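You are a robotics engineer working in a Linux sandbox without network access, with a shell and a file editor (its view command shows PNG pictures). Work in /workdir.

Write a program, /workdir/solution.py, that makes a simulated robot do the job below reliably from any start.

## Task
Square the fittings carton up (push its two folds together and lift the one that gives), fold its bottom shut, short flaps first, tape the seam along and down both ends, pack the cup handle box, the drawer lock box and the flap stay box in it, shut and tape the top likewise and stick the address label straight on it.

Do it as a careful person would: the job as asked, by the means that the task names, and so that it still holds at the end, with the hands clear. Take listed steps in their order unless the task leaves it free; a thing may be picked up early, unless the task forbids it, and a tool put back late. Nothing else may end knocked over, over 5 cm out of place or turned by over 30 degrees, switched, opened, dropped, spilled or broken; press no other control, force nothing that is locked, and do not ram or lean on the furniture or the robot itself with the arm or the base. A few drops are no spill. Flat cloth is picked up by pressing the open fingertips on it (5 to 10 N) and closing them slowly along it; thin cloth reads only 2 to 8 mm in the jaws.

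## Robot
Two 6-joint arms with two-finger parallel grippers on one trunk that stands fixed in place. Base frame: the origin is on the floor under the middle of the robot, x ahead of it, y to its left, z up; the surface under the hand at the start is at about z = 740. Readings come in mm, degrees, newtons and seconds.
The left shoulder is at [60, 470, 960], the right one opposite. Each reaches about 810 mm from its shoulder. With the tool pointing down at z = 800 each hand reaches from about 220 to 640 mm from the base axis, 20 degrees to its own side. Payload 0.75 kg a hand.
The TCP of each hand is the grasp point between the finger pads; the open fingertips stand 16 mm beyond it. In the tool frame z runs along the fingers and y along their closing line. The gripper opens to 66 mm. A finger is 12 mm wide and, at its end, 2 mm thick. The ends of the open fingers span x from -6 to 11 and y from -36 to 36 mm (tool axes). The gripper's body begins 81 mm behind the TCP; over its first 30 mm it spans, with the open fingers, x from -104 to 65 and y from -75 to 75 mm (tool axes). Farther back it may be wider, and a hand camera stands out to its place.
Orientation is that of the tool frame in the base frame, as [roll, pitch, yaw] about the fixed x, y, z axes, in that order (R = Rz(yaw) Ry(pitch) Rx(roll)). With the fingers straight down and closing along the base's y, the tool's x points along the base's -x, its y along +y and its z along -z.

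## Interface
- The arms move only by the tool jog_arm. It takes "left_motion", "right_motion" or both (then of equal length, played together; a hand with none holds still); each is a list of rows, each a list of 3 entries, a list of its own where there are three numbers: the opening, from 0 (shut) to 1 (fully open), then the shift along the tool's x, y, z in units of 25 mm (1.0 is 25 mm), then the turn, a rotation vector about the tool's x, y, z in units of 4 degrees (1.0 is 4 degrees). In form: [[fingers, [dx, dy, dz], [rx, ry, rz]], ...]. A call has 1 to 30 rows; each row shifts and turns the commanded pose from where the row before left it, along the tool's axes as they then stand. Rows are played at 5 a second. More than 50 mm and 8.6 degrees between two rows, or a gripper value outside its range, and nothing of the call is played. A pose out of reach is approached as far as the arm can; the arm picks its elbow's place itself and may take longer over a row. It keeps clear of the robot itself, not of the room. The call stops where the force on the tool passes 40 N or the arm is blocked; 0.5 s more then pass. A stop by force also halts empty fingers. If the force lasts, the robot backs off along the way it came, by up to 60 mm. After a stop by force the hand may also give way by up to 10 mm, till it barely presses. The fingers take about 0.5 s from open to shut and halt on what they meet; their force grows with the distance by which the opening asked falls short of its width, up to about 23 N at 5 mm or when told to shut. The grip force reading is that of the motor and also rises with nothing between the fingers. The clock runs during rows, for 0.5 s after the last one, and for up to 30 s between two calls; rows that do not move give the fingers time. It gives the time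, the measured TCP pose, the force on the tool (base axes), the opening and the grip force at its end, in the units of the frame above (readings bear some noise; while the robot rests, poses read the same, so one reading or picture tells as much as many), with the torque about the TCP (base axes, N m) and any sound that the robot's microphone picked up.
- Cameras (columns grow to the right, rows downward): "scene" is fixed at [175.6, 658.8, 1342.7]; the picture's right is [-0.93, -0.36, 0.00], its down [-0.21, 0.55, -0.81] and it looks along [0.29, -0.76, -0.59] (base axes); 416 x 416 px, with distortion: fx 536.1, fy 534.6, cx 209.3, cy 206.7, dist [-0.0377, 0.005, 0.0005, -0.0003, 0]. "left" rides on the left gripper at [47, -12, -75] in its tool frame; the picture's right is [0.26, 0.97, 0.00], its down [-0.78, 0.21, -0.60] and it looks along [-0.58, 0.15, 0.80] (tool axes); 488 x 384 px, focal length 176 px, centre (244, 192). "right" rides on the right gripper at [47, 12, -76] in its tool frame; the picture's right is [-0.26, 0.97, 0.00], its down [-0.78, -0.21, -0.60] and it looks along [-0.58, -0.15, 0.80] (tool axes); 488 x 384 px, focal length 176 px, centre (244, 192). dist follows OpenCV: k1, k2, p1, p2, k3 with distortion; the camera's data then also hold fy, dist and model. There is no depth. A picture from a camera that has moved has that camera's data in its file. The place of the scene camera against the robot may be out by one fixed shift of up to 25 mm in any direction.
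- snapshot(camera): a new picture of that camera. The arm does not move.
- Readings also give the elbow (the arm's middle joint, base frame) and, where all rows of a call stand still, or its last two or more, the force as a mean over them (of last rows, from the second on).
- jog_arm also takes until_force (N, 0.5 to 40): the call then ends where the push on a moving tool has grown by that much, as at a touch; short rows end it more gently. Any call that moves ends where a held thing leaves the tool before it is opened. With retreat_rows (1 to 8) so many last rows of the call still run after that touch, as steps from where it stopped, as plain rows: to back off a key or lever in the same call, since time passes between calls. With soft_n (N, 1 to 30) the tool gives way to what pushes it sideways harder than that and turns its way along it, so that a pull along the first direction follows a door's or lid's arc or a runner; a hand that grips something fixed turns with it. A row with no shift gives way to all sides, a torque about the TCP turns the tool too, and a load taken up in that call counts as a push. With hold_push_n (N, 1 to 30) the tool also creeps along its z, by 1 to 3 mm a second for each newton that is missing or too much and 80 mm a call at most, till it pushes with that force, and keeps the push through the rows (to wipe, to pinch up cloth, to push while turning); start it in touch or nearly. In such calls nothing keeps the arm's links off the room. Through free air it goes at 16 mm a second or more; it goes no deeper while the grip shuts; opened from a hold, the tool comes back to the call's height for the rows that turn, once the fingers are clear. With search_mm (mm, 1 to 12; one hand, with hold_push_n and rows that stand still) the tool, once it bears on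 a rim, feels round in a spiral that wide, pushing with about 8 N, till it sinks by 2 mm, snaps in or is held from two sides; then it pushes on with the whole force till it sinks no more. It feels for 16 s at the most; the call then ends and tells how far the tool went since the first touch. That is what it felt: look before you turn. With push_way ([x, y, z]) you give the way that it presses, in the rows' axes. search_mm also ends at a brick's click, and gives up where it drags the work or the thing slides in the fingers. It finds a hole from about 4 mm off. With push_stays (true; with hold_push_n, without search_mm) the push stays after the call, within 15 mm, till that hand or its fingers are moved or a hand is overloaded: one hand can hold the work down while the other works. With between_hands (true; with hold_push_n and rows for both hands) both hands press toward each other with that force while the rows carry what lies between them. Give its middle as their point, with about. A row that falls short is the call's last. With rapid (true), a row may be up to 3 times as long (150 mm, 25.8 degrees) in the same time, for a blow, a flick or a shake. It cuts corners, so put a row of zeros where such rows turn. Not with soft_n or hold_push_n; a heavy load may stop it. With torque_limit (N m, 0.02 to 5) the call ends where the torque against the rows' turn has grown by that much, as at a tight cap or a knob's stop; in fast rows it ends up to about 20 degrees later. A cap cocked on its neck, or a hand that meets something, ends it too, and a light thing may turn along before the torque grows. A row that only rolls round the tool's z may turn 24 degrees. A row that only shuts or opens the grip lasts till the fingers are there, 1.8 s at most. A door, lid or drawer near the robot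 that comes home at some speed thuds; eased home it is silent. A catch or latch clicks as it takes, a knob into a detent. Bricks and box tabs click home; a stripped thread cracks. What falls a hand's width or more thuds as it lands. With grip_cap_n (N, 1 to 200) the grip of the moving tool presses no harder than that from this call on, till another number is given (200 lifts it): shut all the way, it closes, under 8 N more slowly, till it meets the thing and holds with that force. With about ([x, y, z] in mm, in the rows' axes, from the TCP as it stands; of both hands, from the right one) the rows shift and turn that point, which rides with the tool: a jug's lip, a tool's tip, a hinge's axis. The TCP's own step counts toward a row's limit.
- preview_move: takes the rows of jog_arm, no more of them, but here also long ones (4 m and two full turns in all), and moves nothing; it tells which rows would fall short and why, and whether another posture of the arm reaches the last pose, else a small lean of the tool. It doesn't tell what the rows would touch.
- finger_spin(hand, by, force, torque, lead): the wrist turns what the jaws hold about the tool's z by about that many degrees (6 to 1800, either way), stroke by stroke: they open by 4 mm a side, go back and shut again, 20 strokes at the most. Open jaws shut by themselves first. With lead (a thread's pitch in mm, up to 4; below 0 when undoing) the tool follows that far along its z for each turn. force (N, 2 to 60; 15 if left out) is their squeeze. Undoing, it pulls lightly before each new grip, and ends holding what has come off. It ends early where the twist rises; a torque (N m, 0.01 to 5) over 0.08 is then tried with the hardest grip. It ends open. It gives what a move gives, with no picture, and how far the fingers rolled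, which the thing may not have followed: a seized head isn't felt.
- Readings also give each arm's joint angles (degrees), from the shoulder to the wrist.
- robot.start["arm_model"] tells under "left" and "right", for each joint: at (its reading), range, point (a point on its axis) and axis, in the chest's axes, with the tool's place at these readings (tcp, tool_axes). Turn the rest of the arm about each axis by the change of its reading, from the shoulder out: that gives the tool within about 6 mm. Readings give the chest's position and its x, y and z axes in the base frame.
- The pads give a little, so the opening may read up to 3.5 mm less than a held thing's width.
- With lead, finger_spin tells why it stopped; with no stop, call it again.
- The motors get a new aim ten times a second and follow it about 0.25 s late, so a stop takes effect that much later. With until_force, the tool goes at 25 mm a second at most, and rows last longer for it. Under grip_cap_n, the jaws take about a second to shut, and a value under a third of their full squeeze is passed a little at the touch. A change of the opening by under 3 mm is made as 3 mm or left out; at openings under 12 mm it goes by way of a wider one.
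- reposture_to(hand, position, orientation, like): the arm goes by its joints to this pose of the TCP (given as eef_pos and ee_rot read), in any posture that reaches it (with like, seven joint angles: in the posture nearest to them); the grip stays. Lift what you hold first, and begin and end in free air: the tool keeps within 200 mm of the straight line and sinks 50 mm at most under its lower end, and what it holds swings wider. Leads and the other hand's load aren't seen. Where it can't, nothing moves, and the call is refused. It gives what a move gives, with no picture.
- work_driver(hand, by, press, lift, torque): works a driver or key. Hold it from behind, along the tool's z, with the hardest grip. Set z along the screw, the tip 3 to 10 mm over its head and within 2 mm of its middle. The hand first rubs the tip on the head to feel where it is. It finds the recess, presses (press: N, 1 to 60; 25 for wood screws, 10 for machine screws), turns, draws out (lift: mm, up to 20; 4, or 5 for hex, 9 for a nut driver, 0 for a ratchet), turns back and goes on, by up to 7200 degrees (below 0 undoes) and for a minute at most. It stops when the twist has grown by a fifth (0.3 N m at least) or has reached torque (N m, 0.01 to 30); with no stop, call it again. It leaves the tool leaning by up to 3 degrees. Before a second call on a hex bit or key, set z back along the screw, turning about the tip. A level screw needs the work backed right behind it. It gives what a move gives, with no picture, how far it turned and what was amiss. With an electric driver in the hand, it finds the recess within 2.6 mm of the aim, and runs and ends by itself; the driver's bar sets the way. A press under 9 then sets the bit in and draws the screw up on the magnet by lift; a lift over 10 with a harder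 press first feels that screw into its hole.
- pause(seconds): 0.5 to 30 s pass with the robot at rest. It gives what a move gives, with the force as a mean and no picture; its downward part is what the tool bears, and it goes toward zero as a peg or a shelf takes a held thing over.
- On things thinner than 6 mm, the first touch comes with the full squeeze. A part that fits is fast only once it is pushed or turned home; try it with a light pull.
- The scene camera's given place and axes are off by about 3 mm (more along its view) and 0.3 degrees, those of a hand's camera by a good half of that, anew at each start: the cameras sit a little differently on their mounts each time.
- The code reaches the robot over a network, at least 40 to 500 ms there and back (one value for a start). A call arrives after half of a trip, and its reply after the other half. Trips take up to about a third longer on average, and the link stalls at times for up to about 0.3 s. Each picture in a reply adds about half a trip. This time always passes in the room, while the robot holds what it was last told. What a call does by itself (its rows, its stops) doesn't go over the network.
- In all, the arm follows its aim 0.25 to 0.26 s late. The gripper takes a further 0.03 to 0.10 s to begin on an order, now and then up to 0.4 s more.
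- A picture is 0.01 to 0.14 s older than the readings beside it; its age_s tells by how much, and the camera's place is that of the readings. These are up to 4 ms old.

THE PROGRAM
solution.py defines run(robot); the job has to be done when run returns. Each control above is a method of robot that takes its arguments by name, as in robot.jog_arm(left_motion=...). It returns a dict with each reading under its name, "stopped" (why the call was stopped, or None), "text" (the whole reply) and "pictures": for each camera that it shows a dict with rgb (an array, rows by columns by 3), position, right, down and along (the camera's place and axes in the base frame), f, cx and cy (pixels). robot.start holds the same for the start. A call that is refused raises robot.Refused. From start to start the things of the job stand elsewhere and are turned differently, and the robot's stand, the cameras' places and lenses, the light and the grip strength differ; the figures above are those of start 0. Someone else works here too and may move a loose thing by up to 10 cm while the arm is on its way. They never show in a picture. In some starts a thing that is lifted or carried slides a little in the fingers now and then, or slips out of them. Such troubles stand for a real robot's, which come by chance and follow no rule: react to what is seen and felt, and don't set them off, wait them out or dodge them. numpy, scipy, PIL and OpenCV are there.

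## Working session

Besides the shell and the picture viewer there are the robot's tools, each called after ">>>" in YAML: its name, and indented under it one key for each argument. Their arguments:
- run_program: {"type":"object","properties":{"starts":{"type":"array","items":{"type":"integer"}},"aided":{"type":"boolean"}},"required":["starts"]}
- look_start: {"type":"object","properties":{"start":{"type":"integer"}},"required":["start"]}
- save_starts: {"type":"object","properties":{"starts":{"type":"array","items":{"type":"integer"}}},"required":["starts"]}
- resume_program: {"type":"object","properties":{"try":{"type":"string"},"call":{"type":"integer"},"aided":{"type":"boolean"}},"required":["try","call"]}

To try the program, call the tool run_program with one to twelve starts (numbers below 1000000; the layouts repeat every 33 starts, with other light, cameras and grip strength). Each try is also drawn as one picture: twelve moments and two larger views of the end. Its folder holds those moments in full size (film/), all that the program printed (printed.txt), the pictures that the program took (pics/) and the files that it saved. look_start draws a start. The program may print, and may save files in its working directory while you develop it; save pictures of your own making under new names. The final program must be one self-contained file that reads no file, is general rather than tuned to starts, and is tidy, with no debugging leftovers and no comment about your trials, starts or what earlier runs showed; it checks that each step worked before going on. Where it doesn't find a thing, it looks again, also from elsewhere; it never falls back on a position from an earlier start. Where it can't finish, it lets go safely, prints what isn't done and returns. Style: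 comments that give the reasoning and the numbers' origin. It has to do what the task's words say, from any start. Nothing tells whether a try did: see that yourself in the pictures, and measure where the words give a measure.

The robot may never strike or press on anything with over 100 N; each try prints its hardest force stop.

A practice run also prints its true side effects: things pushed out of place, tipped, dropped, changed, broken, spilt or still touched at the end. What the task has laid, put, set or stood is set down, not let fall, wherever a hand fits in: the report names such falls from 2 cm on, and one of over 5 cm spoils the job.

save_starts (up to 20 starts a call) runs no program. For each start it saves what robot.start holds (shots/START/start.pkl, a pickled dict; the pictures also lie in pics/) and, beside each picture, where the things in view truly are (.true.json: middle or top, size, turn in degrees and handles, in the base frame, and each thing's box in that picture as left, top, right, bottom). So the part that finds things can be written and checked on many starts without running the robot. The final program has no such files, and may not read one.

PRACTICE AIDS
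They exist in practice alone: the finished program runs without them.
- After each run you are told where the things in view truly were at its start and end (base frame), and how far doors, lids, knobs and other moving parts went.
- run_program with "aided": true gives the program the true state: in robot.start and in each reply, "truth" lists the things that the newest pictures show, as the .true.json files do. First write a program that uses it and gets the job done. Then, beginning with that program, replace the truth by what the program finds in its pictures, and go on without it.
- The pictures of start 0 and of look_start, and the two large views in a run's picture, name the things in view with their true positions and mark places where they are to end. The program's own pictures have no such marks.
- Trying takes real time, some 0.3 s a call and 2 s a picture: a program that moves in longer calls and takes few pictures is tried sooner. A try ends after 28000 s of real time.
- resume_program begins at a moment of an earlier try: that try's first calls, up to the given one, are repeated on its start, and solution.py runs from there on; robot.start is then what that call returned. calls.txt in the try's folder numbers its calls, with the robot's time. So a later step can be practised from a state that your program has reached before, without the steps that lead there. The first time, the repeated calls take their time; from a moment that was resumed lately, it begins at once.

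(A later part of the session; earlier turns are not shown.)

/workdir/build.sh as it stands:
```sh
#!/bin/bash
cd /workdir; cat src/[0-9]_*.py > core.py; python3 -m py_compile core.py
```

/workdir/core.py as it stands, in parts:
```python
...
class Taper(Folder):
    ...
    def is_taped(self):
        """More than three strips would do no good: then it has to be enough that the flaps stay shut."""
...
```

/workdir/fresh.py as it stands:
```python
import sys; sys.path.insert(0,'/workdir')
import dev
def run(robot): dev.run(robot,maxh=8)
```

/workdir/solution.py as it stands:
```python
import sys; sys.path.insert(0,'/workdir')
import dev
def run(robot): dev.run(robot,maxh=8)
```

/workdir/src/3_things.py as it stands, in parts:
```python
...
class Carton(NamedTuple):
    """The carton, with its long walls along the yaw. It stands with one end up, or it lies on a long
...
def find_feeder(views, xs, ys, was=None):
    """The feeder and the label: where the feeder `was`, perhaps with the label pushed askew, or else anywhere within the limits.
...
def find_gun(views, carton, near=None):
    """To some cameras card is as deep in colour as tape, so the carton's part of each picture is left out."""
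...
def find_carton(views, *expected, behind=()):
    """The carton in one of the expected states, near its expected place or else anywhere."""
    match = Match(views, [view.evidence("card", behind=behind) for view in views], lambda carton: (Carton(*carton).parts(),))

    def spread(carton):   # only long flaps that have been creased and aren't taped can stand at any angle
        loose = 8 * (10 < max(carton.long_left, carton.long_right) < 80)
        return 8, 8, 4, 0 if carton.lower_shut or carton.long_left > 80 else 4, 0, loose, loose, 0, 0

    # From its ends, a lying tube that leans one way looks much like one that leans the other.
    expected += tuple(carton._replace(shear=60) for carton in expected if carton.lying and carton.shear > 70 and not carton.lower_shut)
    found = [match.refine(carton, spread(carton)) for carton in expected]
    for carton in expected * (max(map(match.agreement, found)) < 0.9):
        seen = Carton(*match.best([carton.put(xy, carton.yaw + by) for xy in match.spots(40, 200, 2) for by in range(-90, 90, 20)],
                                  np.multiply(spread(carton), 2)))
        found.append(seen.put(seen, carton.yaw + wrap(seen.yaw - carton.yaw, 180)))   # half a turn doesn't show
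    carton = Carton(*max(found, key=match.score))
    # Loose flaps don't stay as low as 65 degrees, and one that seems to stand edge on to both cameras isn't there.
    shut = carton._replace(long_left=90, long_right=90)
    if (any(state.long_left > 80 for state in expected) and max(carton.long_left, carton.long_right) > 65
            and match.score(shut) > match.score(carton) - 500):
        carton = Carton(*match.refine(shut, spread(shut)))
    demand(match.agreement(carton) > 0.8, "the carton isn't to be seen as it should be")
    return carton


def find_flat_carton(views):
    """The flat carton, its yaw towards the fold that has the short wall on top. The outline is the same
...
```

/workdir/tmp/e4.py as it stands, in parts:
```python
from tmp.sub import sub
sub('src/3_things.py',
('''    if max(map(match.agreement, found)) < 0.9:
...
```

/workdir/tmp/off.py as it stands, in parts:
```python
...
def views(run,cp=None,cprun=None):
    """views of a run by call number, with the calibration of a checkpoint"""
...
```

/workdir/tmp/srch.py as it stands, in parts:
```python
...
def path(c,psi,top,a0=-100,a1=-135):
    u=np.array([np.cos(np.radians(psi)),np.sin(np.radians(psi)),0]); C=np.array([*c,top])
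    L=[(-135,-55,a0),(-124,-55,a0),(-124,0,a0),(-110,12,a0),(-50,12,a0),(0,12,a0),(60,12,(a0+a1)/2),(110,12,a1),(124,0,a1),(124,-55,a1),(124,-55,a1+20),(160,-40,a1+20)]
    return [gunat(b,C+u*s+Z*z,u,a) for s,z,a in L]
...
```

>>> run_program:
  starts: [223,196,197,198,199,200,201,202,204,205]
  aided: true

```text
start 223: the program ran to its end; ended at 19 s after 20 calls; force stops 0; side effects: none; picture: runs/116_start223/film.png
truly, at the start (base frame, mm): cup handle box middle [355.0, 371.0, 761.0], turned 85.0 degrees; fittings carton inside top [443.0, -97.0, 818.0], turned -98.0 degrees; drawer lock box middle [350.0, 166.0, 760.0], turned 48.0 degrees; flap stay box middle [506.0, 83.0, 757.0], turned -3.0 degrees; address label middle [698.0, 192.0, 815.0], turned -90.0 degrees; fittings carton left bottom flap middle [407.0, -56.0, 748.0], turned to 0.0 degrees (shut 90.0, open 0.0); fittings carton front bottom flap middle [399.0, -91.0, 742.0], turned to 0.0 degrees (shut 90.0, open 0.0); fittings carton back bottom flap middle [379.0, -239.0, 751.0], turned to 0.0 degrees (shut 90.0, open 0.0); fittings carton left wall middle [492.0, -68.0, 748.0], turned to 2.0 degrees (shut 90.0, open 0.0); fittings carton right bottom flap middle [378.0, -275.0, 744.0], turned to -0.0 degrees (shut 90.0, open 0.0); fittings carton back wall middle [467.0, -251.0, 751.0], turned to 178.0 degrees (shut 90.0, open 0.0); fittings carton left top flap middle [576.0, -79.0, 748.0], turned to 0.0 degrees (shut 90.0, open 0.0); fittings carton right wall middle [462.0, -286.0, 744.0], turned to 2.0 degrees (shut 90.0, open 0.0); fittings carton front top flap middle [575.0, -114.0, 742.0], turned to 0.0 degrees (shut 90.0, open 0.0); fittings carton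 back top flap middle [555.0, -263.0, 751.0], turned to 0.0 degrees (shut 90.0, open 0.0); label feeder middle [724.0, 192.0, 777.0], turned -90.0 degrees
truly, at the end (base frame, mm): cup handle box middle [355.0, 371.0, 761.0], turned 85.0 degrees; drawer lock box middle [350.0, 166.0, 760.0], turned 48.0 degrees; flap stay box middle [506.0, 83.0, 757.0], turned -3.0 degrees; address label middle [698.0, 192.0, 815.0], turned -90.0 degrees; red tape gun middle [480.0, -502.0, 769.0], turned 11.0 degrees; fittings carton right wall middle [462.0, -286.0, 744.0], turned to 2.0 degrees (shut 90.0, open 0.0); fittings carton right bottom flap middle [378.0, -275.0, 744.0], turned to -0.0 degrees (shut 90.0, open 0.0); fittings carton back wall middle [467.0, -251.0, 751.0], turned to 178.0 degrees (shut 90.0, open 0.0); fittings carton back bottom flap middle [379.0, -239.0, 751.0], turned to 0.0 degrees (shut 90.0, open 0.0); fittings carton back top flap middle [555.0, -263.0, 751.0], turned to 0.0 degrees (shut 90.0, open 0.0); fittings carton left bottom flap middle [407.0, -56.0, 748.0], turned to 0.0 degrees (shut 90.0, open 0.0); label feeder middle [724.0, 192.0, 777.0], turned -90.0 degrees; fittings carton left wall middle [492.0, -68.0, 748.0], turned to 2.0 degrees (shut 90.0, open 0.0); fittings carton front bottom flap middle [399.0, -91.0, 742.0], turned to 0.0 degrees (shut 90.0, open 0.0); fittings carton left top flap middle [576.0, -79.0, 748.0], turned to 0.0 degrees (shut 90.0, open 0.0)
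truly, parts that move: fittings carton left bottom flap turns from 90 (shut) to 0 (open) degrees: 0 at the start, 0 to 0 on the way, 0 at the end; fittings carton front bottom flap turns from 90 (shut) to 0 (open) degrees: 0 at the start, 0 to 0 on the way, 0 at the end; fittings carton back bottom flap turns from 90 (shut) to 0 (open) degrees: 0 at the start, 0 to 0 on the way, 0 at the end; fittings carton left wall turns from 90 (shut) to 0 (open) degrees: 2 at the start, 2 to 2 on the way, 2 at the end; fittings carton right bottom flap turns from 90 (shut) to 0 (open) degrees: -0 at the start, -0 to -0 on the way, -0 at the end; fittings carton back wall turns from 90 (shut) to 0 (open) degrees: 178 at the start, 178 to 178 on the way, 178 at the end; fittings carton left top flap turns from 90 (shut) to 0 (open) degrees: 0 at the start, 0 to 0 on the way, 0 at the end; fittings carton right wall turns from 90 (shut) to 0 (open) degrees: 2 at the start, 2 to 2 on the way, 2 at the end

start 196: the program ran to its end; ended at 22 s after 20 calls; force stops 0; side effects: none; picture: runs/116_start196/film.png
truly, at the start (base frame, mm): cup handle box middle [276.0, 46.0, 761.0], turned -3.0 degrees; fittings carton inside top [359.0, -289.0, 818.0], turned -113.0 degrees; drawer lock box middle [336.0, 155.0, 760.0], turned 129.0 degrees; flap stay box middle [472.0, -101.0, 757.0], turned -30.0 degrees; address label middle [488.0, 47.0, 815.0], turned -64.0 degrees; fittings carton left bottom flap middle [336.0, -241.0, 748.0], turned to 0.0 degrees (shut 90.0, open 0.0); fittings carton front bottom flap middle [318.0, -272.0, 742.0], turned to 0.0 degrees (shut 90.0, open 0.0); fittings carton left wall middle [414.0, -274.0, 748.0], turned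 to 2.0 degrees (shut 90.0, open 0.0); fittings carton back bottom flap middle [260.0, -410.0, 751.0], turned to 0.0 degrees (shut 90.0, open 0.0); fittings carton back wall middle [342.0, -445.0, 751.0], turned to 178.0 degrees (shut 90.0, open 0.0); fittings carton left top flap middle [492.0, -308.0, 748.0], turned to 0.0 degrees (shut 90.0, open 0.0); fittings carton front top flap middle [482.0, -341.0, 742.0], turned to 0.0 degrees (shut 90.0, open 0.0); fittings carton back top flap middle [423.0, -479.0, 751.0], turned to 0.0 degrees (shut 90.0, open 0.0); leaflet middle [704.0, -409.0, 873.0], turned -86.0 degrees; red tape gun middle [405.0, -678.0, 769.0], turned 24.0 degrees
truly, at the end (base frame, mm): cup handle box middle [276.0, 46.0, 761.0], turned -3.0 degrees; fittings carton inside top [359.0, -289.0, 818.0], turned -113.0 degrees; drawer lock box middle [336.0, 155.0, 760.0], turned 129.0 degrees; flap stay box middle [472.0, -101.0, 757.0], turned -30.0 degrees; address label middle [488.0, 47.0, 815.0], turned -64.0 degrees; fittings carton back top flap middle [423.0, -479.0, 751.0], turned to 0.0 degrees (shut 90.0, open 0.0); label feeder middle [511.0, 59.0, 777.0], turned -64.0 degrees; fittings carton back wall middle [342.0, -445.0, 751.0], turned to 178.0 degrees (shut 90.0, open 0.0); red tape gun middle [405.0, -678.0, 769.0], turned 24.0 degrees; fittings carton front top flap middle [482.0, -341.0, 742.0], turned to 0.0 degrees (shut 90.0, open 0.0); fittings carton left top flap middle [492.0, -308.0, 748.0], turned to 0.0 degrees (shut 90.0, open 0.0); fittings carton back bottom flap middle [260.0, -410.0, 751.0], turned to 0.0 degrees (shut 90.0, open 0.0); leaflet middle [704.0, -409.0, 873.0], turned -86.0 degrees; fittings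 carton left wall middle [414.0, -274.0, 748.0], turned to 2.0 degrees (shut 90.0, open 0.0); fittings carton front bottom flap middle [318.0, -272.0, 742.0], turned to 0.0 degrees (shut 90.0, open 0.0); fittings carton left bottom flap middle [336.0, -241.0, 748.0], turned to 0.0 degrees (shut 90.0, open 0.0)
truly, parts that move: fittings carton left bottom flap turns from 90 (shut) to 0 (open) degrees: 0 at the start, 0 to 0 on the way, 0 at the end; fittings carton front bottom flap turns from 90 (shut) to 0 (open) degrees: 0 at the start, 0 to 0 on the way, 0 at the end; fittings carton left wall turns from 90 (shut) to 0 (open) degrees: 2 at the start, 2 to 2 on the way, 2 at the end; fittings carton back bottom flap turns from 90 (shut) to 0 (open) degrees: 0 at the start, 0 to 0 on the way, 0 at the end; fittings carton back wall turns from 90 (shut) to 0 (open) degrees: 178 at the start, 178 to 178 on the way, 178 at the end; fittings carton left top flap turns from 90 (shut) to 0 (open) degrees: 0 at the start, 0 to 0 on the way, 0 at the end; fittings carton front top flap turns from 90 (shut) to 0 (open) degrees: 0 at the start, 0 to 0 on the way, 0 at the end; fittings carton back top flap turns from 90 (shut) to 0 (open) degrees: 0 at the start, 0 to 0 on the way, 0 at the end

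start 197: the program ran to its end; ended at 21 s after 20 calls; force stops 0; side effects: none; picture: runs/116_start197/film.png
truly, at the start (base frame, mm): fittings carton middle [408.0, -115.0, 742.0], turned -73.0 degrees; cup handle box middle [443.0, 323.0, 761.0], turned 175.0 degrees; fittings carton inside top [366.0, -129.0, 818.0], turned -73.0 degrees; drawer lock box middle [297.0, 88.0, 760.0], turned -71.0 degrees; flap stay box middle [397.0, 94.0, 757.0], turned -91.0 degrees; address label middle [512.0, 178.0, 815.0], turned -61.0 degrees; fittings carton left bottom flap middle [317.0, -107.0, 748.0], turned to 0.0 degrees (shut 90.0, open 0.0); fittings carton front bottom flap middle [323.0, -142.0, 742.0], turned to 0.0 degrees (shut 90.0, open 0.0); fittings carton left wall middle [398.0, -82.0, 748.0], turned to 2.0 degrees (shut 90.0, open 0.0); fittings carton back bottom flap middle [368.0, -285.0, 751.0], turned to 0.0 degrees (shut 90.0, open 0.0); fittings carton back wall middle [453.0, -258.0, 751.0], turned to 178.0 degrees (shut 90.0, open 0.0); fittings carton left top flap middle [479.0, -56.0, 748.0], turned to 0.0 degrees (shut 90.0, open 0.0); fittings carton front top flap middle [493.0, -89.0, 742.0], turned to 0.0 degrees (shut 90.0, open 0.0); label feeder middle [534.0, 190.0, 777.0], turned -61.0 degrees; fittings carton back top flap middle [538.0, -232.0, 751.0], turned to 0.0 degrees (shut 90.0, open 0.0)
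truly, at the end (base frame, mm): fittings carton middle [408.0, -115.0, 742.0], turned -73.0 degrees; cup handle box middle [443.0, 323.0, 761.0], turned 175.0 degrees; fittings carton inside top [366.0, -129.0, 818.0], turned -73.0 degrees; drawer lock box middle [297.0, 88.0, 760.0], turned -71.0 degrees; flap stay box middle [397.0, 94.0, 757.0], turned -91.0 degrees; address label middle [512.0, 178.0, 815.0], turned -61.0 degrees; label feeder middle [534.0, 190.0, 777.0], turned -61.0 degrees; red tape gun middle [551.0, -543.0, 769.0], turned 4.0 degrees; fittings carton back bottom flap middle [368.0, -285.0, 751.0], turned to 0.0 degrees (shut 90.0, open 0.0); fittings carton back wall middle [453.0, -258.0, 751.0], turned to 178.0 degrees (shut 90.0, open 0.0); fittings carton left top flap middle [479.0, -56.0, 748.0], turned to 0.0 degrees (shut 90.0, open 0.0); fittings carton back top flap middle [538.0, -232.0, 751.0], turned to 0.0 degrees (shut 90.0, open 0.0); fittings carton left wall middle [398.0, -82.0, 748.0], turned to 2.0 degrees (shut 90.0, open 0.0); fittings carton front top flap middle [493.0, -89.0, 742.0], turned to 0.0 degrees (shut 90.0, open 0.0); fittings carton left bottom flap middle [317.0, -107.0, 748.0], turned to 0.0 degrees (shut 90.0, open 0.0)
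truly, parts that move: fittings carton left bottom flap turns from 90 (shut) to 0 (open) degrees: 0 at the start, 0 to 0 on the way, 0 at the end; fittings carton front bottom flap turns from 90 (shut) to 0 (open) degrees: 0 at the start, 0 to 0 on the way, 0 at the end; fittings carton left wall turns from 90 (shut) to 0 (open) degrees: 2 at the start, 2 to 2 on the way, 2 at the end; fittings carton back bottom flap turns from 90 (shut) to 0 (open) degrees: 0 at the start, 0 to 0 on the way, 0 at the end; fittings carton back wall turns from 90 (shut) to 0 (open) degrees: 178 at the start, 178 to 178 on the way, 178 at the end; fittings carton left top flap turns from 90 (shut) to 0 (open) degrees: 0 at the start, 0 to 0 on the way, 0 at the end; fittings carton front top flap turns from 90 (shut) to 0 (open) degrees: 0 at the start, 0 to 0 on the way, 0 at the end; fittings carton back top flap turns from 90 (shut) to 0 (open) degrees: 0 at the start, 0 to 0 on the way, 0 at the end

start 198: the program ran to its end; ended at 20 s after 20 calls; force stops 0; side effects: none; picture: runs/116_start198/film.png
truly, at the start (base frame, mm): fittings carton middle [453.0, -187.0, 742.0], turned -86.0 degrees; cup handle box middle [332.0, 166.0, 761.0], turned -127.0 degrees; fittings carton inside top [409.0, -190.0, 818.0], turned -86.0 degrees; drawer lock box middle [278.0, 15.0, 760.0], turned 169.0 degrees; flap stay box middle [446.0, 18.0, 757.0], turned -38.0 degrees; address label middle [555.0, 90.0, 815.0], turned -90.0 degrees; fittings carton back wall middle [463.0, -336.0, 751.0], turned to 178.0 degrees (shut 90.0, open 0.0); fittings carton back bottom flap middle [374.0, -342.0, 751.0], turned to 0.0 degrees (shut 90.0, open 0.0);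 fittings carton right wall middle [465.0, -372.0, 744.0], turned to 2.0 degrees (shut 90.0, open 0.0); fittings carton right bottom flap middle [381.0, -377.0, 744.0], turned to -0.0 degrees (shut 90.0, open 0.0); fittings carton back top flap middle [552.0, -330.0, 751.0], turned to 0.0 degrees (shut 90.0, open 0.0); fittings carton front bottom flap middle [365.0, -193.0, 742.0], turned to 0.0 degrees (shut 90.0, open 0.0); fittings carton left wall middle [451.0, -152.0, 748.0], turned to 2.0 degrees (shut 90.0, open 0.0); fittings carton left bottom flap middle [366.0, -157.0, 748.0], turned to 0.0 degrees (shut 90.0, open 0.0); fittings carton front top flap middle [542.0, -181.0, 742.0], turned to 0.0 degrees (shut 90.0, open 0.0); label feeder middle [581.0, 90.0, 777.0], turned -90.0 degrees
truly, at the end (base frame, mm): cup handle box middle [332.0, 166.0, 761.0], turned -127.0 degrees; fittings carton inside top [409.0, -190.0, 818.0], turned -86.0 degrees; drawer lock box middle [278.0, 15.0, 760.0], turned 169.0 degrees; flap stay box middle [446.0, 18.0, 757.0], turned -38.0 degrees; address label middle [555.0, 90.0, 815.0], turned -90.0 degrees; red tape gun middle [454.0, -616.0, 769.0], turned 10.0 degrees; fittings carton right wall middle [465.0, -372.0, 744.0], turned to 2.0 degrees (shut 90.0, open 0.0); fittings carton right bottom flap middle [381.0, -377.0, 744.0], turned to -0.0 degrees (shut 90.0, open 0.0); label feeder middle [581.0, 90.0, 777.0], turned -90.0 degrees; fittings carton back wall middle [463.0, -336.0, 751.0], turned to 178.0 degrees (shut 90.0, open 0.0); fittings carton back bottom flap middle [374.0, -342.0, 751.0], turned to 0.0 degrees (shut 90.0, open 0.0); fittings carton back top flap middle [552.0, -330.0, 751.0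], turned to 0.0 degrees (shut 90.0, open 0.0); fittings carton front bottom flap middle [365.0, -193.0, 742.0], turned to 0.0 degrees (shut 90.0, open 0.0); fittings carton left wall middle [451.0, -152.0, 748.0], turned to 2.0 degrees (shut 90.0, open 0.0); fittings carton left bottom flap middle [366.0, -157.0, 748.0], turned to 0.0 degrees (shut 90.0, open 0.0); fittings carton left top flap middle [536.0, -146.0, 748.0], turned to 0.0 degrees (shut 90.0, open 0.0)
truly, parts that move: fittings carton back wall turns from 90 (shut) to 0 (open) degrees: 178 at the start, 178 to 178 on the way, 178 at the end; fittings carton back bottom flap turns from 90 (shut) to 0 (open) degrees: 0 at the start, 0 to 0 on the way, 0 at the end; fittings carton right wall turns from 90 (shut) to 0 (open) degrees: 2 at the start, 2 to 2 on the way, 2 at the end; fittings carton right bottom flap turns from 90 (shut) to 0 (open) degrees: -0 at the start, -0 to -0 on the way, -0 at the end; fittings carton back top flap turns from 90 (shut) to 0 (open) degrees: 0 at the start, 0 to 0 on the way, 0 at the end; fittings carton front bottom flap turns from 90 (shut) to 0 (open) degrees: 0 at the start, 0 to 0 on the way, 0 at the end; fittings carton left wall turns from 90 (shut) to 0 (open) degrees: 2 at the start, 2 to 2 on the way, 2 at the end; fittings carton left bottom flap turns from 90 (shut) to 0 (open) degrees: 0 at the start, 0 to 0 on the way, 0 at the end

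start 199: the program ran to its end; ended at 15 s after 20 calls; force stops 0; side effects: none; picture: runs/116_start199/film.png
truly, at the start (base frame, mm): cup handle box middle [330.0, 188.0, 761.0], turned -53.0 degrees; fittings carton inside top [415.0, -127.0, 818.0], turned -98.0 degrees; drawer lock box middle [445.0, 65.0, 760.0], turned 69.0 degrees; flap stay box middle [261.0, 13.0, 757.0], turned 85.0 degrees; address label middle [531.0, 227.0, 815.0], turned -99.0 degrees; fittings carton left bottom flap middle [380.0, -87.0, 748.0], turned to 0.0 degrees (shut 90.0, open 0.0); fittings carton front bottom flap middle [372.0, -121.0, 742.0], turned to 0.0 degrees (shut 90.0, open 0.0); fittings carton left wall middle [464.0, -98.0, 748.0], turned to 2.0 degrees (shut 90.0, open 0.0); label feeder middle [556.0, 223.0, 777.0], turned -99.0 degrees; fittings carton back bottom flap middle [352.0, -269.0, 751.0], turned to 0.0 degrees (shut 90.0, open 0.0); fittings carton left top flap middle [548.0, -109.0, 748.0], turned to 0.0 degrees (shut 90.0, open 0.0); fittings carton right bottom flap middle [351.0, -305.0, 744.0], turned to -0.0 degrees (shut 90.0, open 0.0); fittings carton front top flap middle [548.0, -144.0, 742.0], turned to 0.0 degrees (shut 90.0, open 0.0); fittings carton back wall middle [440.0, -281.0, 751.0], turned to 178.0 degrees (shut 90.0, open 0.0); fittings carton right wall middle [435.0, -316.0, 744.0], turned to 2.0 degrees (shut 90.0, open 0.0); leaflet middle [726.0, -93.0, 873.0], turned -89.0 degrees
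truly, at the end (base frame, mm): cup handle box middle [330.0, 188.0, 761.0], turned -53.0 degrees; fittings carton inside top [415.0, -127.0, 818.0], turned -98.0 degrees; drawer lock box middle [445.0, 65.0, 760.0], turned 69.0 degrees; flap stay box middle [261.0, 13.0, 757.0], turned 85.0 degrees; address label middle [531.0, 227.0, 815.0], turned -99.0 degrees; label feeder middle [556.0, 223.0, 777.0], turned -99.0 degrees; red tape gun middle [514.0, -549.0, 769.0], turned 17.0 degrees; fittings carton right wall middle [435.0, -316.0, 744.0], turned to 2.0 degrees (shut 90.0, open 0.0); fittings carton right top flap middle [519.0, -327.0, 744.0], turned to -0.0 degrees (shut 90.0, open 0.0); fittings carton back wall middle [440.0, -281.0, 751.0], turned to 178.0 degrees (shut 90.0, open 0.0); fittings carton right bottom flap middle [351.0, -305.0, 744.0], turned to -0.0 degrees (shut 90.0, open 0.0); fittings carton back top flap middle [528.0, -293.0, 751.0], turned to 0.0 degrees (shut 90.0, open 0.0); fittings carton back bottom flap middle [352.0, -269.0, 751.0], turned to 0.0 degrees (shut 90.0, open 0.0); fittings carton left bottom flap middle [380.0, -87.0, 748.0], turned to 0.0 degrees (shut 90.0, open 0.0); fittings carton left wall middle [464.0, -98.0, 748.0], turned to 2.0 degrees (shut 90.0, open 0.0); fittings carton left top flap middle [548.0, -109.0, 748.0], turned to 0.0 degrees (shut 90.0, open 0.0)
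truly, parts that move: fittings carton left bottom flap turns from 90 (shut) to 0 (open) degrees: 0 at the start, 0 to 0 on the way, 0 at the end; fittings carton front bottom flap turns from 90 (shut) to 0 (open) degrees: 0 at the start, 0 to 0 on the way, 0 at the end; fittings carton left wall turns from 90 (shut) to 0 (open) degrees: 2 at the start, 2 to 2 on the way, 2 at the end; fittings carton back bottom flap turns from 90 (shut) to 0 (open) degrees: 0 at the start, 0 to 0 on the way, 0 at the end; fittings carton left top flap turns from 90 (shut) to 0 (open) degrees: 0 at the start, 0 to 0 on the way, 0 at the end; fittings carton right bottom flap turns from 90 (shut) to 0 (open) degrees: -0 at the start, -0 to -0 on the way, -0 at the end; fittings carton front top flap turns from 90 (shut) to 0 (open) degrees: 0 at the start, 0 to 0 on the way, 0 at the end; fittings carton back wall turns from 90 (shut) to 0 (open) degrees: 178 at the start, 178 to 178 on the way, 178 at the end

start 200: the program ran to its end; ended at 20 s after 20 calls; force stops 0; side effects: none; picture: runs/116_start200/film.png
truly, at the start (base frame, mm): fittings carton middle [302.0, -195.0, 742.0], turned -97.0 degrees; cup handle box middle [366.0, 113.0, 761.0], turned 74.0 degrees; fittings carton inside top [258.0, -189.0, 818.0], turned -97.0 degrees; drawer lock box middle [261.0, 54.0, 760.0], turned -120.0 degrees; flap stay box middle [244.0, 221.0, 757.0], turned -93.0 degrees; address label middle [506.0, 119.0, 815.0], turned -126.0 degrees; fittings carton left top flap middle [391.0, -170.0, 748.0], turned to 0.0 degrees (shut 90.0, open 0.0); fittings carton front top flap middle [390.0, -206.0, 742.0], turned to 0.0 degrees (shut 90.0, open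 0.0); fittings carton left wall middle [306.0, -160.0, 748.0], turned to 2.0 degrees (shut 90.0, open 0.0); leaflet middle [621.0, -274.0, 873.0], turned -93.0 degrees; fittings carton back top flap middle [372.0, -354.0, 751.0], turned to 0.0 degrees (shut 90.0, open 0.0); fittings carton back wall middle [284.0, -344.0, 751.0], turned to 178.0 degrees (shut 90.0, open 0.0); fittings carton left bottom flap middle [222.0, -150.0, 748.0], turned to 0.0 degrees (shut 90.0, open 0.0); fittings carton front bottom flap middle [214.0, -184.0, 742.0], turned to 0.0 degrees (shut 90.0, open 0.0); fittings carton back bottom flap middle [196.0, -333.0, 751.0], turned to 0.0 degrees (shut 90.0, open 0.0); label feeder middle [527.0, 104.0, 777.0], turned -126.0 degrees
truly, at the end (base frame, mm): fittings carton middle [302.0, -195.0, 742.0], turned -97.0 degrees; cup handle box middle [366.0, 113.0, 761.0], turned 74.0 degrees; fittings carton inside top [258.0, -189.0, 818.0], turned -97.0 degrees; drawer lock box middle [261.0, 54.0, 760.0], turned -120.0 degrees; flap stay box middle [244.0, 221.0, 757.0], turned -93.0 degrees; address label middle [506.0, 119.0, 815.0], turned -126.0 degrees; red tape gun middle [423.0, -583.0, 769.0], turned -6.0 degrees; label feeder middle [527.0, 104.0, 777.0], turned -126.0 degrees; fittings carton back top flap middle [372.0, -354.0, 751.0], turned to 0.0 degrees (shut 90.0, open 0.0); fittings carton back wall middle [284.0, -344.0, 751.0], turned to 178.0 degrees (shut 90.0, open 0.0); leaflet middle [621.0, -274.0, 873.0], turned -93.0 degrees; fittings carton back bottom flap middle [196.0, -333.0, 751.0], turned to 0.0 degrees (shut 90.0, open 0.0); fittings carton front top flap middle [390.0, -206.0, 742.0], turned to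 0.0 degrees (shut 90.0, open 0.0); fittings carton left top flap middle [391.0, -170.0, 748.0], turned to 0.0 degrees (shut 90.0, open 0.0); fittings carton left wall middle [306.0, -160.0, 748.0], turned to 2.0 degrees (shut 90.0, open 0.0)
truly, parts that move: fittings carton left top flap turns from 90 (shut) to 0 (open) degrees: 0 at the start, 0 to 0 on the way, 0 at the end; fittings carton front top flap turns from 90 (shut) to 0 (open) degrees: 0 at the start, 0 to 0 on the way, 0 at the end; fittings carton left wall turns from 90 (shut) to 0 (open) degrees: 2 at the start, 2 to 2 on the way, 2 at the end; fittings carton back top flap turns from 90 (shut) to 0 (open) degrees: 0 at the start, 0 to 0 on the way, 0 at the end; fittings carton back wall turns from 90 (shut) to 0 (open) degrees: 178 at the start, 178 to 178 on the way, 178 at the end; fittings carton left bottom flap turns from 90 (shut) to 0 (open) degrees: 0 at the start, 0 to 0 on the way, 0 at the end; fittings carton front bottom flap turns from 90 (shut) to 0 (open) degrees: 0 at the start, 0 to 0 on the way, 0 at the end; fittings carton back bottom flap turns from 90 (shut) to 0 (open) degrees: 0 at the start, 0 to 0 on the way, 0 at the end

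start 201: the program ran to its end; ended at 26 s after 20 calls; force stops 0; side effects: none; picture: runs/116_start201/film.png
truly, at the start (base frame, mm): fittings carton middle [366.0, -233.0, 742.0], turned 8.0 degrees; cup handle box middle [366.0, 132.0, 761.0], turned -150.0 degrees; fittings carton inside top [372.0, -277.0, 818.0], turned 8.0 degrees; drawer lock box middle [298.0, 8.0, 760.0], turned -26.0 degrees; flap stay box middle [419.0, -15.0, 757.0], turned 17.0 degrees; address label middle [500.0, 106.0, 815.0], turned -82.0 degrees; fittings carton left bottom flap middle [343.0, -322.0, 748.0], turned to 0.0 degrees (shut 90.0, open 0.0); fittings carton front bottom flap middle [378.0, -321.0, 742.0], turned to 0.0 degrees (shut 90.0, open 0.0); fittings carton left wall middle [332.0, -237.0, 748.0], turned to 2.0 degrees (shut 90.0, open 0.0); fittings carton back bottom flap middle [527.0, -300.0, 751.0], turned to 0.0 degrees (shut 90.0, open 0.0); fittings carton left top flap middle [320.0, -153.0, 748.0], turned to 0.0 degrees (shut 90.0, open 0.0); fittings carton front top flap middle [354.0, -145.0, 742.0], turned to 0.0 degrees (shut 90.0, open 0.0); fittings carton back wall middle [515.0, -212.0, 751.0], turned to 178.0 degrees (shut 90.0, open 0.0); fittings carton back top flap middle [503.0, -124.0, 751.0], turned to 0.0 degrees (shut 90.0, open 0.0); label feeder middle [526.0, 109.0, 777.0], turned -82.0 degrees; red tape gun middle [429.0, -599.0, 769.0], turned -7.0 degrees
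truly, at the end (base frame, mm): fittings carton middle [366.0, -233.0, 742.0], turned 8.0 degrees; cup handle box middle [366.0, 132.0, 761.0], turned -150.0 degrees; fittings carton inside top [372.0, -277.0, 818.0], turned 8.0 degrees; drawer lock box middle [298.0, 8.0, 760.0], turned -26.0 degrees; flap stay box middle [419.0, -15.0, 757.0], turned 17.0 degrees; address label middle [500.0, 106.0, 815.0], turned -82.0 degrees; label feeder middle [526.0, 109.0, 777.0], turned -82.0 degrees; red tape gun middle [429.0, -599.0, 769.0], turned -7.0 degrees; fittings carton front bottom flap middle [378.0, -321.0, 742.0], turned to 0.0 degrees (shut 90.0, open 0.0); fittings carton left bottom flap middle [343.0, -322.0, 748.0], turned to 0.0 degrees (shut 90.0, open 0.0); fittings carton back bottom flap middle [527.0, -300.0, 751.0], turned to 0.0 degrees (shut 90.0, open 0.0); fittings carton left wall middle [332.0, -237.0, 748.0], turned to 2.0 degrees (shut 90.0, open 0.0); fittings carton back wall middle [515.0, -212.0, 751.0], turned to 178.0 degrees (shut 90.0, open 0.0); leaflet middle [753.0, -315.0, 873.0], turned -92.0 degrees; fittings carton back top flap middle [503.0, -124.0, 751.0], turned to 0.0 degrees (shut 90.0, open 0.0); fittings carton left top flap middle [320.0, -153.0, 748.0], turned to 0.0 degrees (shut 90.0, open 0.0)
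truly, parts that move: fittings carton left bottom flap turns from 90 (shut) to 0 (open) degrees: 0 at the start, 0 to 0 on the way, 0 at the end; fittings carton front bottom flap turns from 90 (shut) to 0 (open) degrees: 0 at the start, 0 to 0 on the way, 0 at the end; fittings carton left wall turns from 90 (shut) to 0 (open) degrees: 2 at the start, 2 to 2 on the way, 2 at the end; fittings carton back bottom flap turns from 90 (shut) to 0 (open) degrees: 0 at the start, 0 to 0 on the way, 0 at the end; fittings carton left top flap turns from 90 (shut) to 0 (open) degrees: 0 at the start, 0 to 0 on the way, 0 at the end; fittings carton front top flap turns from 90 (shut) to 0 (open) degrees: 0 at the start, 0 to 0 on the way, 0 at the end; fittings carton back wall turns from 90 (shut) to 0 (open) degrees: 178 at the start, 178 to 178 on the way, 178 at the end; fittings carton back top flap turns from 90 (shut) to 0 (open) degrees: 0 at the start, 0 to 0 on the way, 0 at the end

start 202: the program ran to its end; ended at 21 s after 20 calls; force stops 0; side effects: none; picture: runs/116_start202/film.png
truly, at the start (base frame, mm): fittings carton middle [434.0, -210.0, 742.0], turned -94.0 degrees; cup handle box middle [322.0, 28.0, 761.0], turned -75.0 degrees; fittings carton inside top [389.0, -207.0, 818.0], turned -94.0 degrees; drawer lock box middle [415.0, 233.0, 760.0], turned 179.0 degrees; flap stay box middle [530.0, 33.0, 757.0], turned -15.0 degrees; address label middle [555.0, 140.0, 815.0], turned -90.0 degrees; fittings carton left bottom flap middle [351.0, -169.0, 748.0], turned to 0.0 degrees (shut 90.0, open 0.0); label feeder middle [581.0, 140.0, 777.0], turned -90.0 degrees; fittings carton front bottom flap middle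 [345.0, -204.0, 742.0], turned to 0.0 degrees (shut 90.0, open 0.0); fittings carton left wall middle [436.0, -175.0, 748.0], turned to 2.0 degrees (shut 90.0, open 0.0); fittings carton left top flap middle [521.0, -180.0, 748.0], turned to 0.0 degrees (shut 90.0, open 0.0); fittings carton back bottom flap middle [335.0, -353.0, 751.0], turned to 0.0 degrees (shut 90.0, open 0.0); fittings carton front top flap middle [522.0, -216.0, 742.0], turned to 0.0 degrees (shut 90.0, open 0.0); fittings carton back wall middle [424.0, -359.0, 751.0], turned to 178.0 degrees (shut 90.0, open 0.0); fittings carton right wall middle [421.0, -395.0, 744.0], turned to 2.0 degrees (shut 90.0, open 0.0); fittings carton back top flap middle [512.0, -365.0, 751.0], turned to 0.0 degrees (shut 90.0, open 0.0)
truly, at the end (base frame, mm): fittings carton middle [434.0, -210.0, 742.0], turned -94.0 degrees; cup handle box middle [322.0, 28.0, 761.0], turned -75.0 degrees; fittings carton inside top [389.0, -207.0, 818.0], turned -94.0 degrees; drawer lock box middle [415.0, 233.0, 760.0], turned 179.0 degrees; flap stay box middle [530.0, 33.0, 757.0], turned -15.0 degrees; address label middle [555.0, 140.0, 815.0], turned -90.0 degrees; red tape gun middle [454.0, -566.0, 769.0], turned 10.0 degrees; fittings carton right wall middle [421.0, -395.0, 744.0], turned to 2.0 degrees (shut 90.0, open 0.0); fittings carton back wall middle [424.0, -359.0, 751.0], turned to 178.0 degrees (shut 90.0, open 0.0); label feeder middle [581.0, 140.0, 777.0], turned -90.0 degrees; fittings carton back top flap middle [512.0, -365.0, 751.0], turned to 0.0 degrees (shut 90.0, open 0.0); fittings carton back bottom flap middle [335.0, -353.0, 751.0], turned to 0.0 degrees (shut 90.0, open 0.0);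 fittings carton front top flap middle [522.0, -216.0, 742.0], turned to 0.0 degrees (shut 90.0, open 0.0); fittings carton front bottom flap middle [345.0, -204.0, 742.0], turned to 0.0 degrees (shut 90.0, open 0.0); fittings carton left wall middle [436.0, -175.0, 748.0], turned to 2.0 degrees (shut 90.0, open 0.0); fittings carton left top flap middle [521.0, -180.0, 748.0], turned to 0.0 degrees (shut 90.0, open 0.0)
truly, parts that move: fittings carton left bottom flap turns from 90 (shut) to 0 (open) degrees: 0 at the start, 0 to 0 on the way, 0 at the end; fittings carton front bottom flap turns from 90 (shut) to 0 (open) degrees: 0 at the start, 0 to 0 on the way, 0 at the end; fittings carton left wall turns from 90 (shut) to 0 (open) degrees: 2 at the start, 2 to 2 on the way, 2 at the end; fittings carton left top flap turns from 90 (shut) to 0 (open) degrees: 0 at the start, 0 to 0 on the way, 0 at the end; fittings carton back bottom flap turns from 90 (shut) to 0 (open) degrees: 0 at the start, 0 to 0 on the way, 0 at the end; fittings carton front top flap turns from 90 (shut) to 0 (open) degrees: 0 at the start, 0 to 0 on the way, 0 at the end; fittings carton back wall turns from 90 (shut) to 0 (open) degrees: 178 at the start, 178 to 178 on the way, 178 at the end; fittings carton right wall turns from 90 (shut) to 0 (open) degrees: 2 at the start, 2 to 2 on the way, 2 at the end

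start 204: the program ran to its end; ended at 22 s after 20 calls; force stops 0; side effects: none; picture: runs/116_start204/film.png
truly, at the start (base frame, mm): fittings carton middle [346.0, -69.0, 742.0], turned -73.0 degrees; cup handle box middle [345.0, 364.0, 761.0], turned -178.0 degrees; fittings carton inside top [303.0, -82.0, 818.0], turned -73.0 degrees; drawer lock box middle [455.0, 175.0, 760.0], turned 102.0 degrees; flap stay box middle [314.0, 217.0, 757.0], turned -29.0 degrees; address label middle [586.0, 270.0, 815.0], turned -91.0 degrees; fittings carton left bottom flap middle [254.0, -60.0, 748.0], turned to 0.0 degrees (shut 90.0, open 0.0); fittings carton front bottom flap middle [261.0, -94.0, 742.0], turned to 0.0 degrees (shut 90.0, open 0.0); fittings carton left wall middle [335.0, -35.0, 748.0], turned to 2.0 degrees (shut 90.0, open 0.0); fittings carton left top flap middle [417.0, -10.0, 748.0], turned to 0.0 degrees (shut 90.0, open 0.0); fittings carton back bottom flap middle [304.0, -238.0, 751.0], turned to 0.0 degrees (shut 90.0, open 0.0); fittings carton front top flap middle [431.0, -43.0, 742.0], turned to 0.0 degrees (shut 90.0, open 0.0); fittings carton back wall middle [389.0, -212.0, 751.0], turned to 178.0 degrees (shut 90.0, open 0.0); fittings carton back top flap middle [474.0, -186.0, 751.0], turned to 0.0 degrees (shut 90.0, open 0.0); label feeder middle [612.0, 270.0, 777.0], turned -91.0 degrees
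truly, at the end (base frame, mm): fittings carton middle [346.0, -69.0, 742.0], turned -73.0 degrees; cup handle box middle [345.0, 364.0, 761.0], turned -178.0 degrees; fittings carton inside top [303.0, -82.0, 818.0], turned -73.0 degrees; drawer lock box middle [455.0, 175.0, 760.0], turned 102.0 degrees; flap stay box middle [314.0, 217.0, 757.0], turned -29.0 degrees; address label middle [586.0, 270.0, 815.0], turned -91.0 degrees; red tape gun middle [412.0, -505.0, 769.0], turned 18.0 degrees; label feeder middle [612.0, 270.0, 777.0], turned -91.0 degrees; fittings carton left top flap middle [417.0, -10.0, 748.0], turned to 0.0 degrees (shut 90.0, open 0.0); fittings carton right wall middle [399.0, -246.0, 744.0], turned to 2.0 degrees (shut 90.0, open 0.0); fittings carton right bottom flap middle [318.0, -270.0, 744.0], turned to -0.0 degrees (shut 90.0, open 0.0); fittings carton front top flap middle [431.0, -43.0, 742.0], turned to 0.0 degrees (shut 90.0, open 0.0); fittings carton left wall middle [335.0, -35.0, 748.0], turned to 2.0 degrees (shut 90.0, open 0.0); fittings carton back wall middle [389.0, -212.0, 751.0], turned to 178.0 degrees (shut 90.0, open 0.0); fittings carton back bottom flap middle [304.0, -238.0, 751.0], turned to 0.0 degrees (shut 90.0, open 0.0); fittings carton back top flap middle [474.0, -186.0, 751.0], turned to 0.0 degrees (shut 90.0, open 0.0)
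truly, parts that move: fittings carton left bottom flap turns from 90 (shut) to 0 (open) degrees: 0 at the start, 0 to 0 on the way, 0 at the end; fittings carton front bottom flap turns from 90 (shut) to 0 (open) degrees: 0 at the start, 0 to 0 on the way, 0 at the end; fittings carton left wall turns from 90 (shut) to 0 (open) degrees: 2 at the start, 2 to 2 on the way, 2 at the end; fittings carton left top flap turns from 90 (shut) to 0 (open) degrees: 0 at the start, 0 to 0 on the way, 0 at the end; fittings carton back bottom flap turns from 90 (shut) to 0 (open) degrees: 0 at the start, 0 to 0 on the way, 0 at the end; fittings carton front top flap turns from 90 (shut) to 0 (open) degrees: 0 at the start, 0 to 0 on the way, 0 at the end; fittings carton back wall turns from 90 (shut) to 0 (open) degrees: 178 at the start, 178 to 178 on the way, 178 at the end; fittings carton back top flap turns from 90 (shut) to 0 (open) degrees: 0 at the start, 0 to 0 on the way, 0 at the end

start 205: the program ran to its end; ended at 19 s after 20 calls; force stops 0; side effects: none; picture: runs/116_start205/film.png
truly, at the start (base frame, mm): fittings carton middle [380.0, -205.0, 742.0], turned -90.0 degrees; cup handle box middle [323.0, 0.0, 761.0], turned -30.0 degrees; fittings carton inside top [335.0, -205.0, 818.0], turned -90.0 degrees; drawer lock box middle [388.0, 201.0, 760.0], turned 68.0 degrees; flap stay box middle [501.0, -35.0, 757.0], turned 116.0 degrees; address label middle [505.0, 90.0, 815.0], turned -90.0 degrees; fittings carton left wall middle [380.0, -170.0, 748.0], turned to 2.0 degrees (shut 90.0, open 0.0); fittings carton left top flap middle [465.0, -170.0, 748.0], turned to 0.0 degrees (shut 90.0, open 0.0); fittings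 carton front top flap middle [469.0, -205.0, 742.0], turned to 0.0 degrees (shut 90.0, open 0.0); fittings carton back wall middle [380.0, -355.0, 751.0], turned to 178.0 degrees (shut 90.0, open 0.0); fittings carton back top flap middle [469.0, -355.0, 751.0], turned to 0.0 degrees (shut 90.0, open 0.0); fittings carton left bottom flap middle [295.0, -170.0, 748.0], turned to 0.0 degrees (shut 90.0, open 0.0); fittings carton front bottom flap middle [291.0, -205.0, 742.0], turned to 0.0 degrees (shut 90.0, open 0.0); label feeder middle [531.0, 90.0, 777.0], turned -90.0 degrees; fittings carton back bottom flap middle [291.0, -355.0, 751.0], turned to 0.0 degrees (shut 90.0, open 0.0); fittings carton right wall middle [380.0, -390.0, 744.0], turned to 2.0 degrees (shut 90.0, open 0.0)
truly, at the end (base frame, mm): fittings carton middle [380.0, -205.0, 742.0], turned -90.0 degrees; cup handle box middle [323.0, 0.0, 761.0], turned -30.0 degrees; fittings carton inside top [335.0, -205.0, 818.0], turned -90.0 degrees; drawer lock box middle [388.0, 201.0, 760.0], turned 68.0 degrees; flap stay box middle [501.0, -35.0, 757.0], turned 116.0 degrees; address label middle [505.0, 90.0, 815.0], turned -90.0 degrees; red tape gun middle [404.0, -616.0, 769.0], turned 10.0 degrees; label feeder middle [531.0, 90.0, 777.0], turned -90.0 degrees; fittings carton right top flap middle [465.0, -390.0, 744.0], turned to -0.0 degrees (shut 90.0, open 0.0); fittings carton right wall middle [380.0, -390.0, 744.0], turned to 2.0 degrees (shut 90.0, open 0.0); fittings carton back top flap middle [469.0, -355.0, 751.0], turned to 0.0 degrees (shut 90.0, open 0.0); fittings carton back wall middle [380.0, -355.0, 751.0], turned to 178.0 degrees (shut 90.0, open 0.0); fittings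 carton right bottom flap middle [295.0, -390.0, 744.0], turned to -0.0 degrees (shut 90.0, open 0.0); fittings carton back bottom flap middle [291.0, -355.0, 751.0], turned to 0.0 degrees (shut 90.0, open 0.0); fittings carton front top flap middle [469.0, -205.0, 742.0], turned to 0.0 degrees (shut 90.0, open 0.0); leaflet middle [739.0, -280.0, 873.0], turned -90.0 degrees
truly, parts that move: fittings carton left wall turns from 90 (shut) to 0 (open) degrees: 2 at the start, 2 to 2 on the way, 2 at the end; fittings carton left top flap turns from 90 (shut) to 0 (open) degrees: 0 at the start, 0 to 0 on the way, 0 at the end; fittings carton front top flap turns from 90 (shut) to 0 (open) degrees: 0 at the start, 0 to 0 on the way, 0 at the end; fittings carton back wall turns from 90 (shut) to 0 (open) degrees: 178 at the start, 178 to 178 on the way, 178 at the end; fittings carton back top flap turns from 90 (shut) to 0 (open) degrees: 0 at the start, 0 to 0 on the way, 0 at the end; fittings carton left bottom flap turns from 90 (shut) to 0 (open) degrees: 0 at the start, 0 to 0 on the way, 0 at the end; fittings carton front bottom flap turns from 90 (shut) to 0 (open) degrees: 0 at the start, 0 to 0 on the way, 0 at the end; fittings carton back bottom flap turns from 90 (shut) to 0 (open) degrees: 0 at the start, 0 to 0 on the way, 0 at the end
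```

```bash
cd /workdir && tail -4 runs/116_start223/log.txt | cut -c1-200; cat > tmp/e6.py <<'E'
from tmp.sub import sub
sub('src/3_things.py',('''    for carton in expected * (max(map(match.agreement, found)) < 0.9):
''','''    for carton in expected if max(map(match.agreement, found)) < 0.9 else ():
'''))
E
python3 -m tmp.e6; ./build.sh
cat > smoke.py <<'E'
"""Runs the finders on the pictures of an earlier run: catches slips that the dry run can't."""
import sys; sys.path.insert(0,'/workdir/tmp')
from off import *
job,V=views('115_start190',381); c=job.carton
print(np.round(find_carton([V[383],V[384]],c),1)[:3],'expect yaw 90')
job,V=views('115_start195',213); vs=[V[n] for n in sorted(V) if n<22]
print(np.round(find_flat_carton(vs[1::2])[:3]),np.round(find_feeder(vs[::2],(330,780),(-100,400))[0][:3]),np.round(find_gun(vs[1::2],Carton(380,-230,90,shear=3,lying=1))))
job.views=[V[n] for n in sorted(V) if n>213][:2]; job.carton=find_carton(job.views,*job.guesses); job.unbroken=True; print(job.is_taped())
E
python3 smoke.py 2>&1 | tail -5 | cut -c1-200
```

```text
    for carton in expected * (max(map(match.agreement, found)) < 0.9):
                  ~~~~~~~~~^~~~~~~~~~~~~~~~~~~~~~~~~~~~~~~~~~~~~~~~~~
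TypeError: can't multiply sequence by non-int of type 'numpy.bool'

[363.5  -0.8  89.5] expect yaw 90
[ 380. -230.   90.] [531. 140.   0.] [ 313. -598.    9.    0.]
True
```

```bash
cd /workdir && cp fresh.py solution.py
```

```text
(no output)
```

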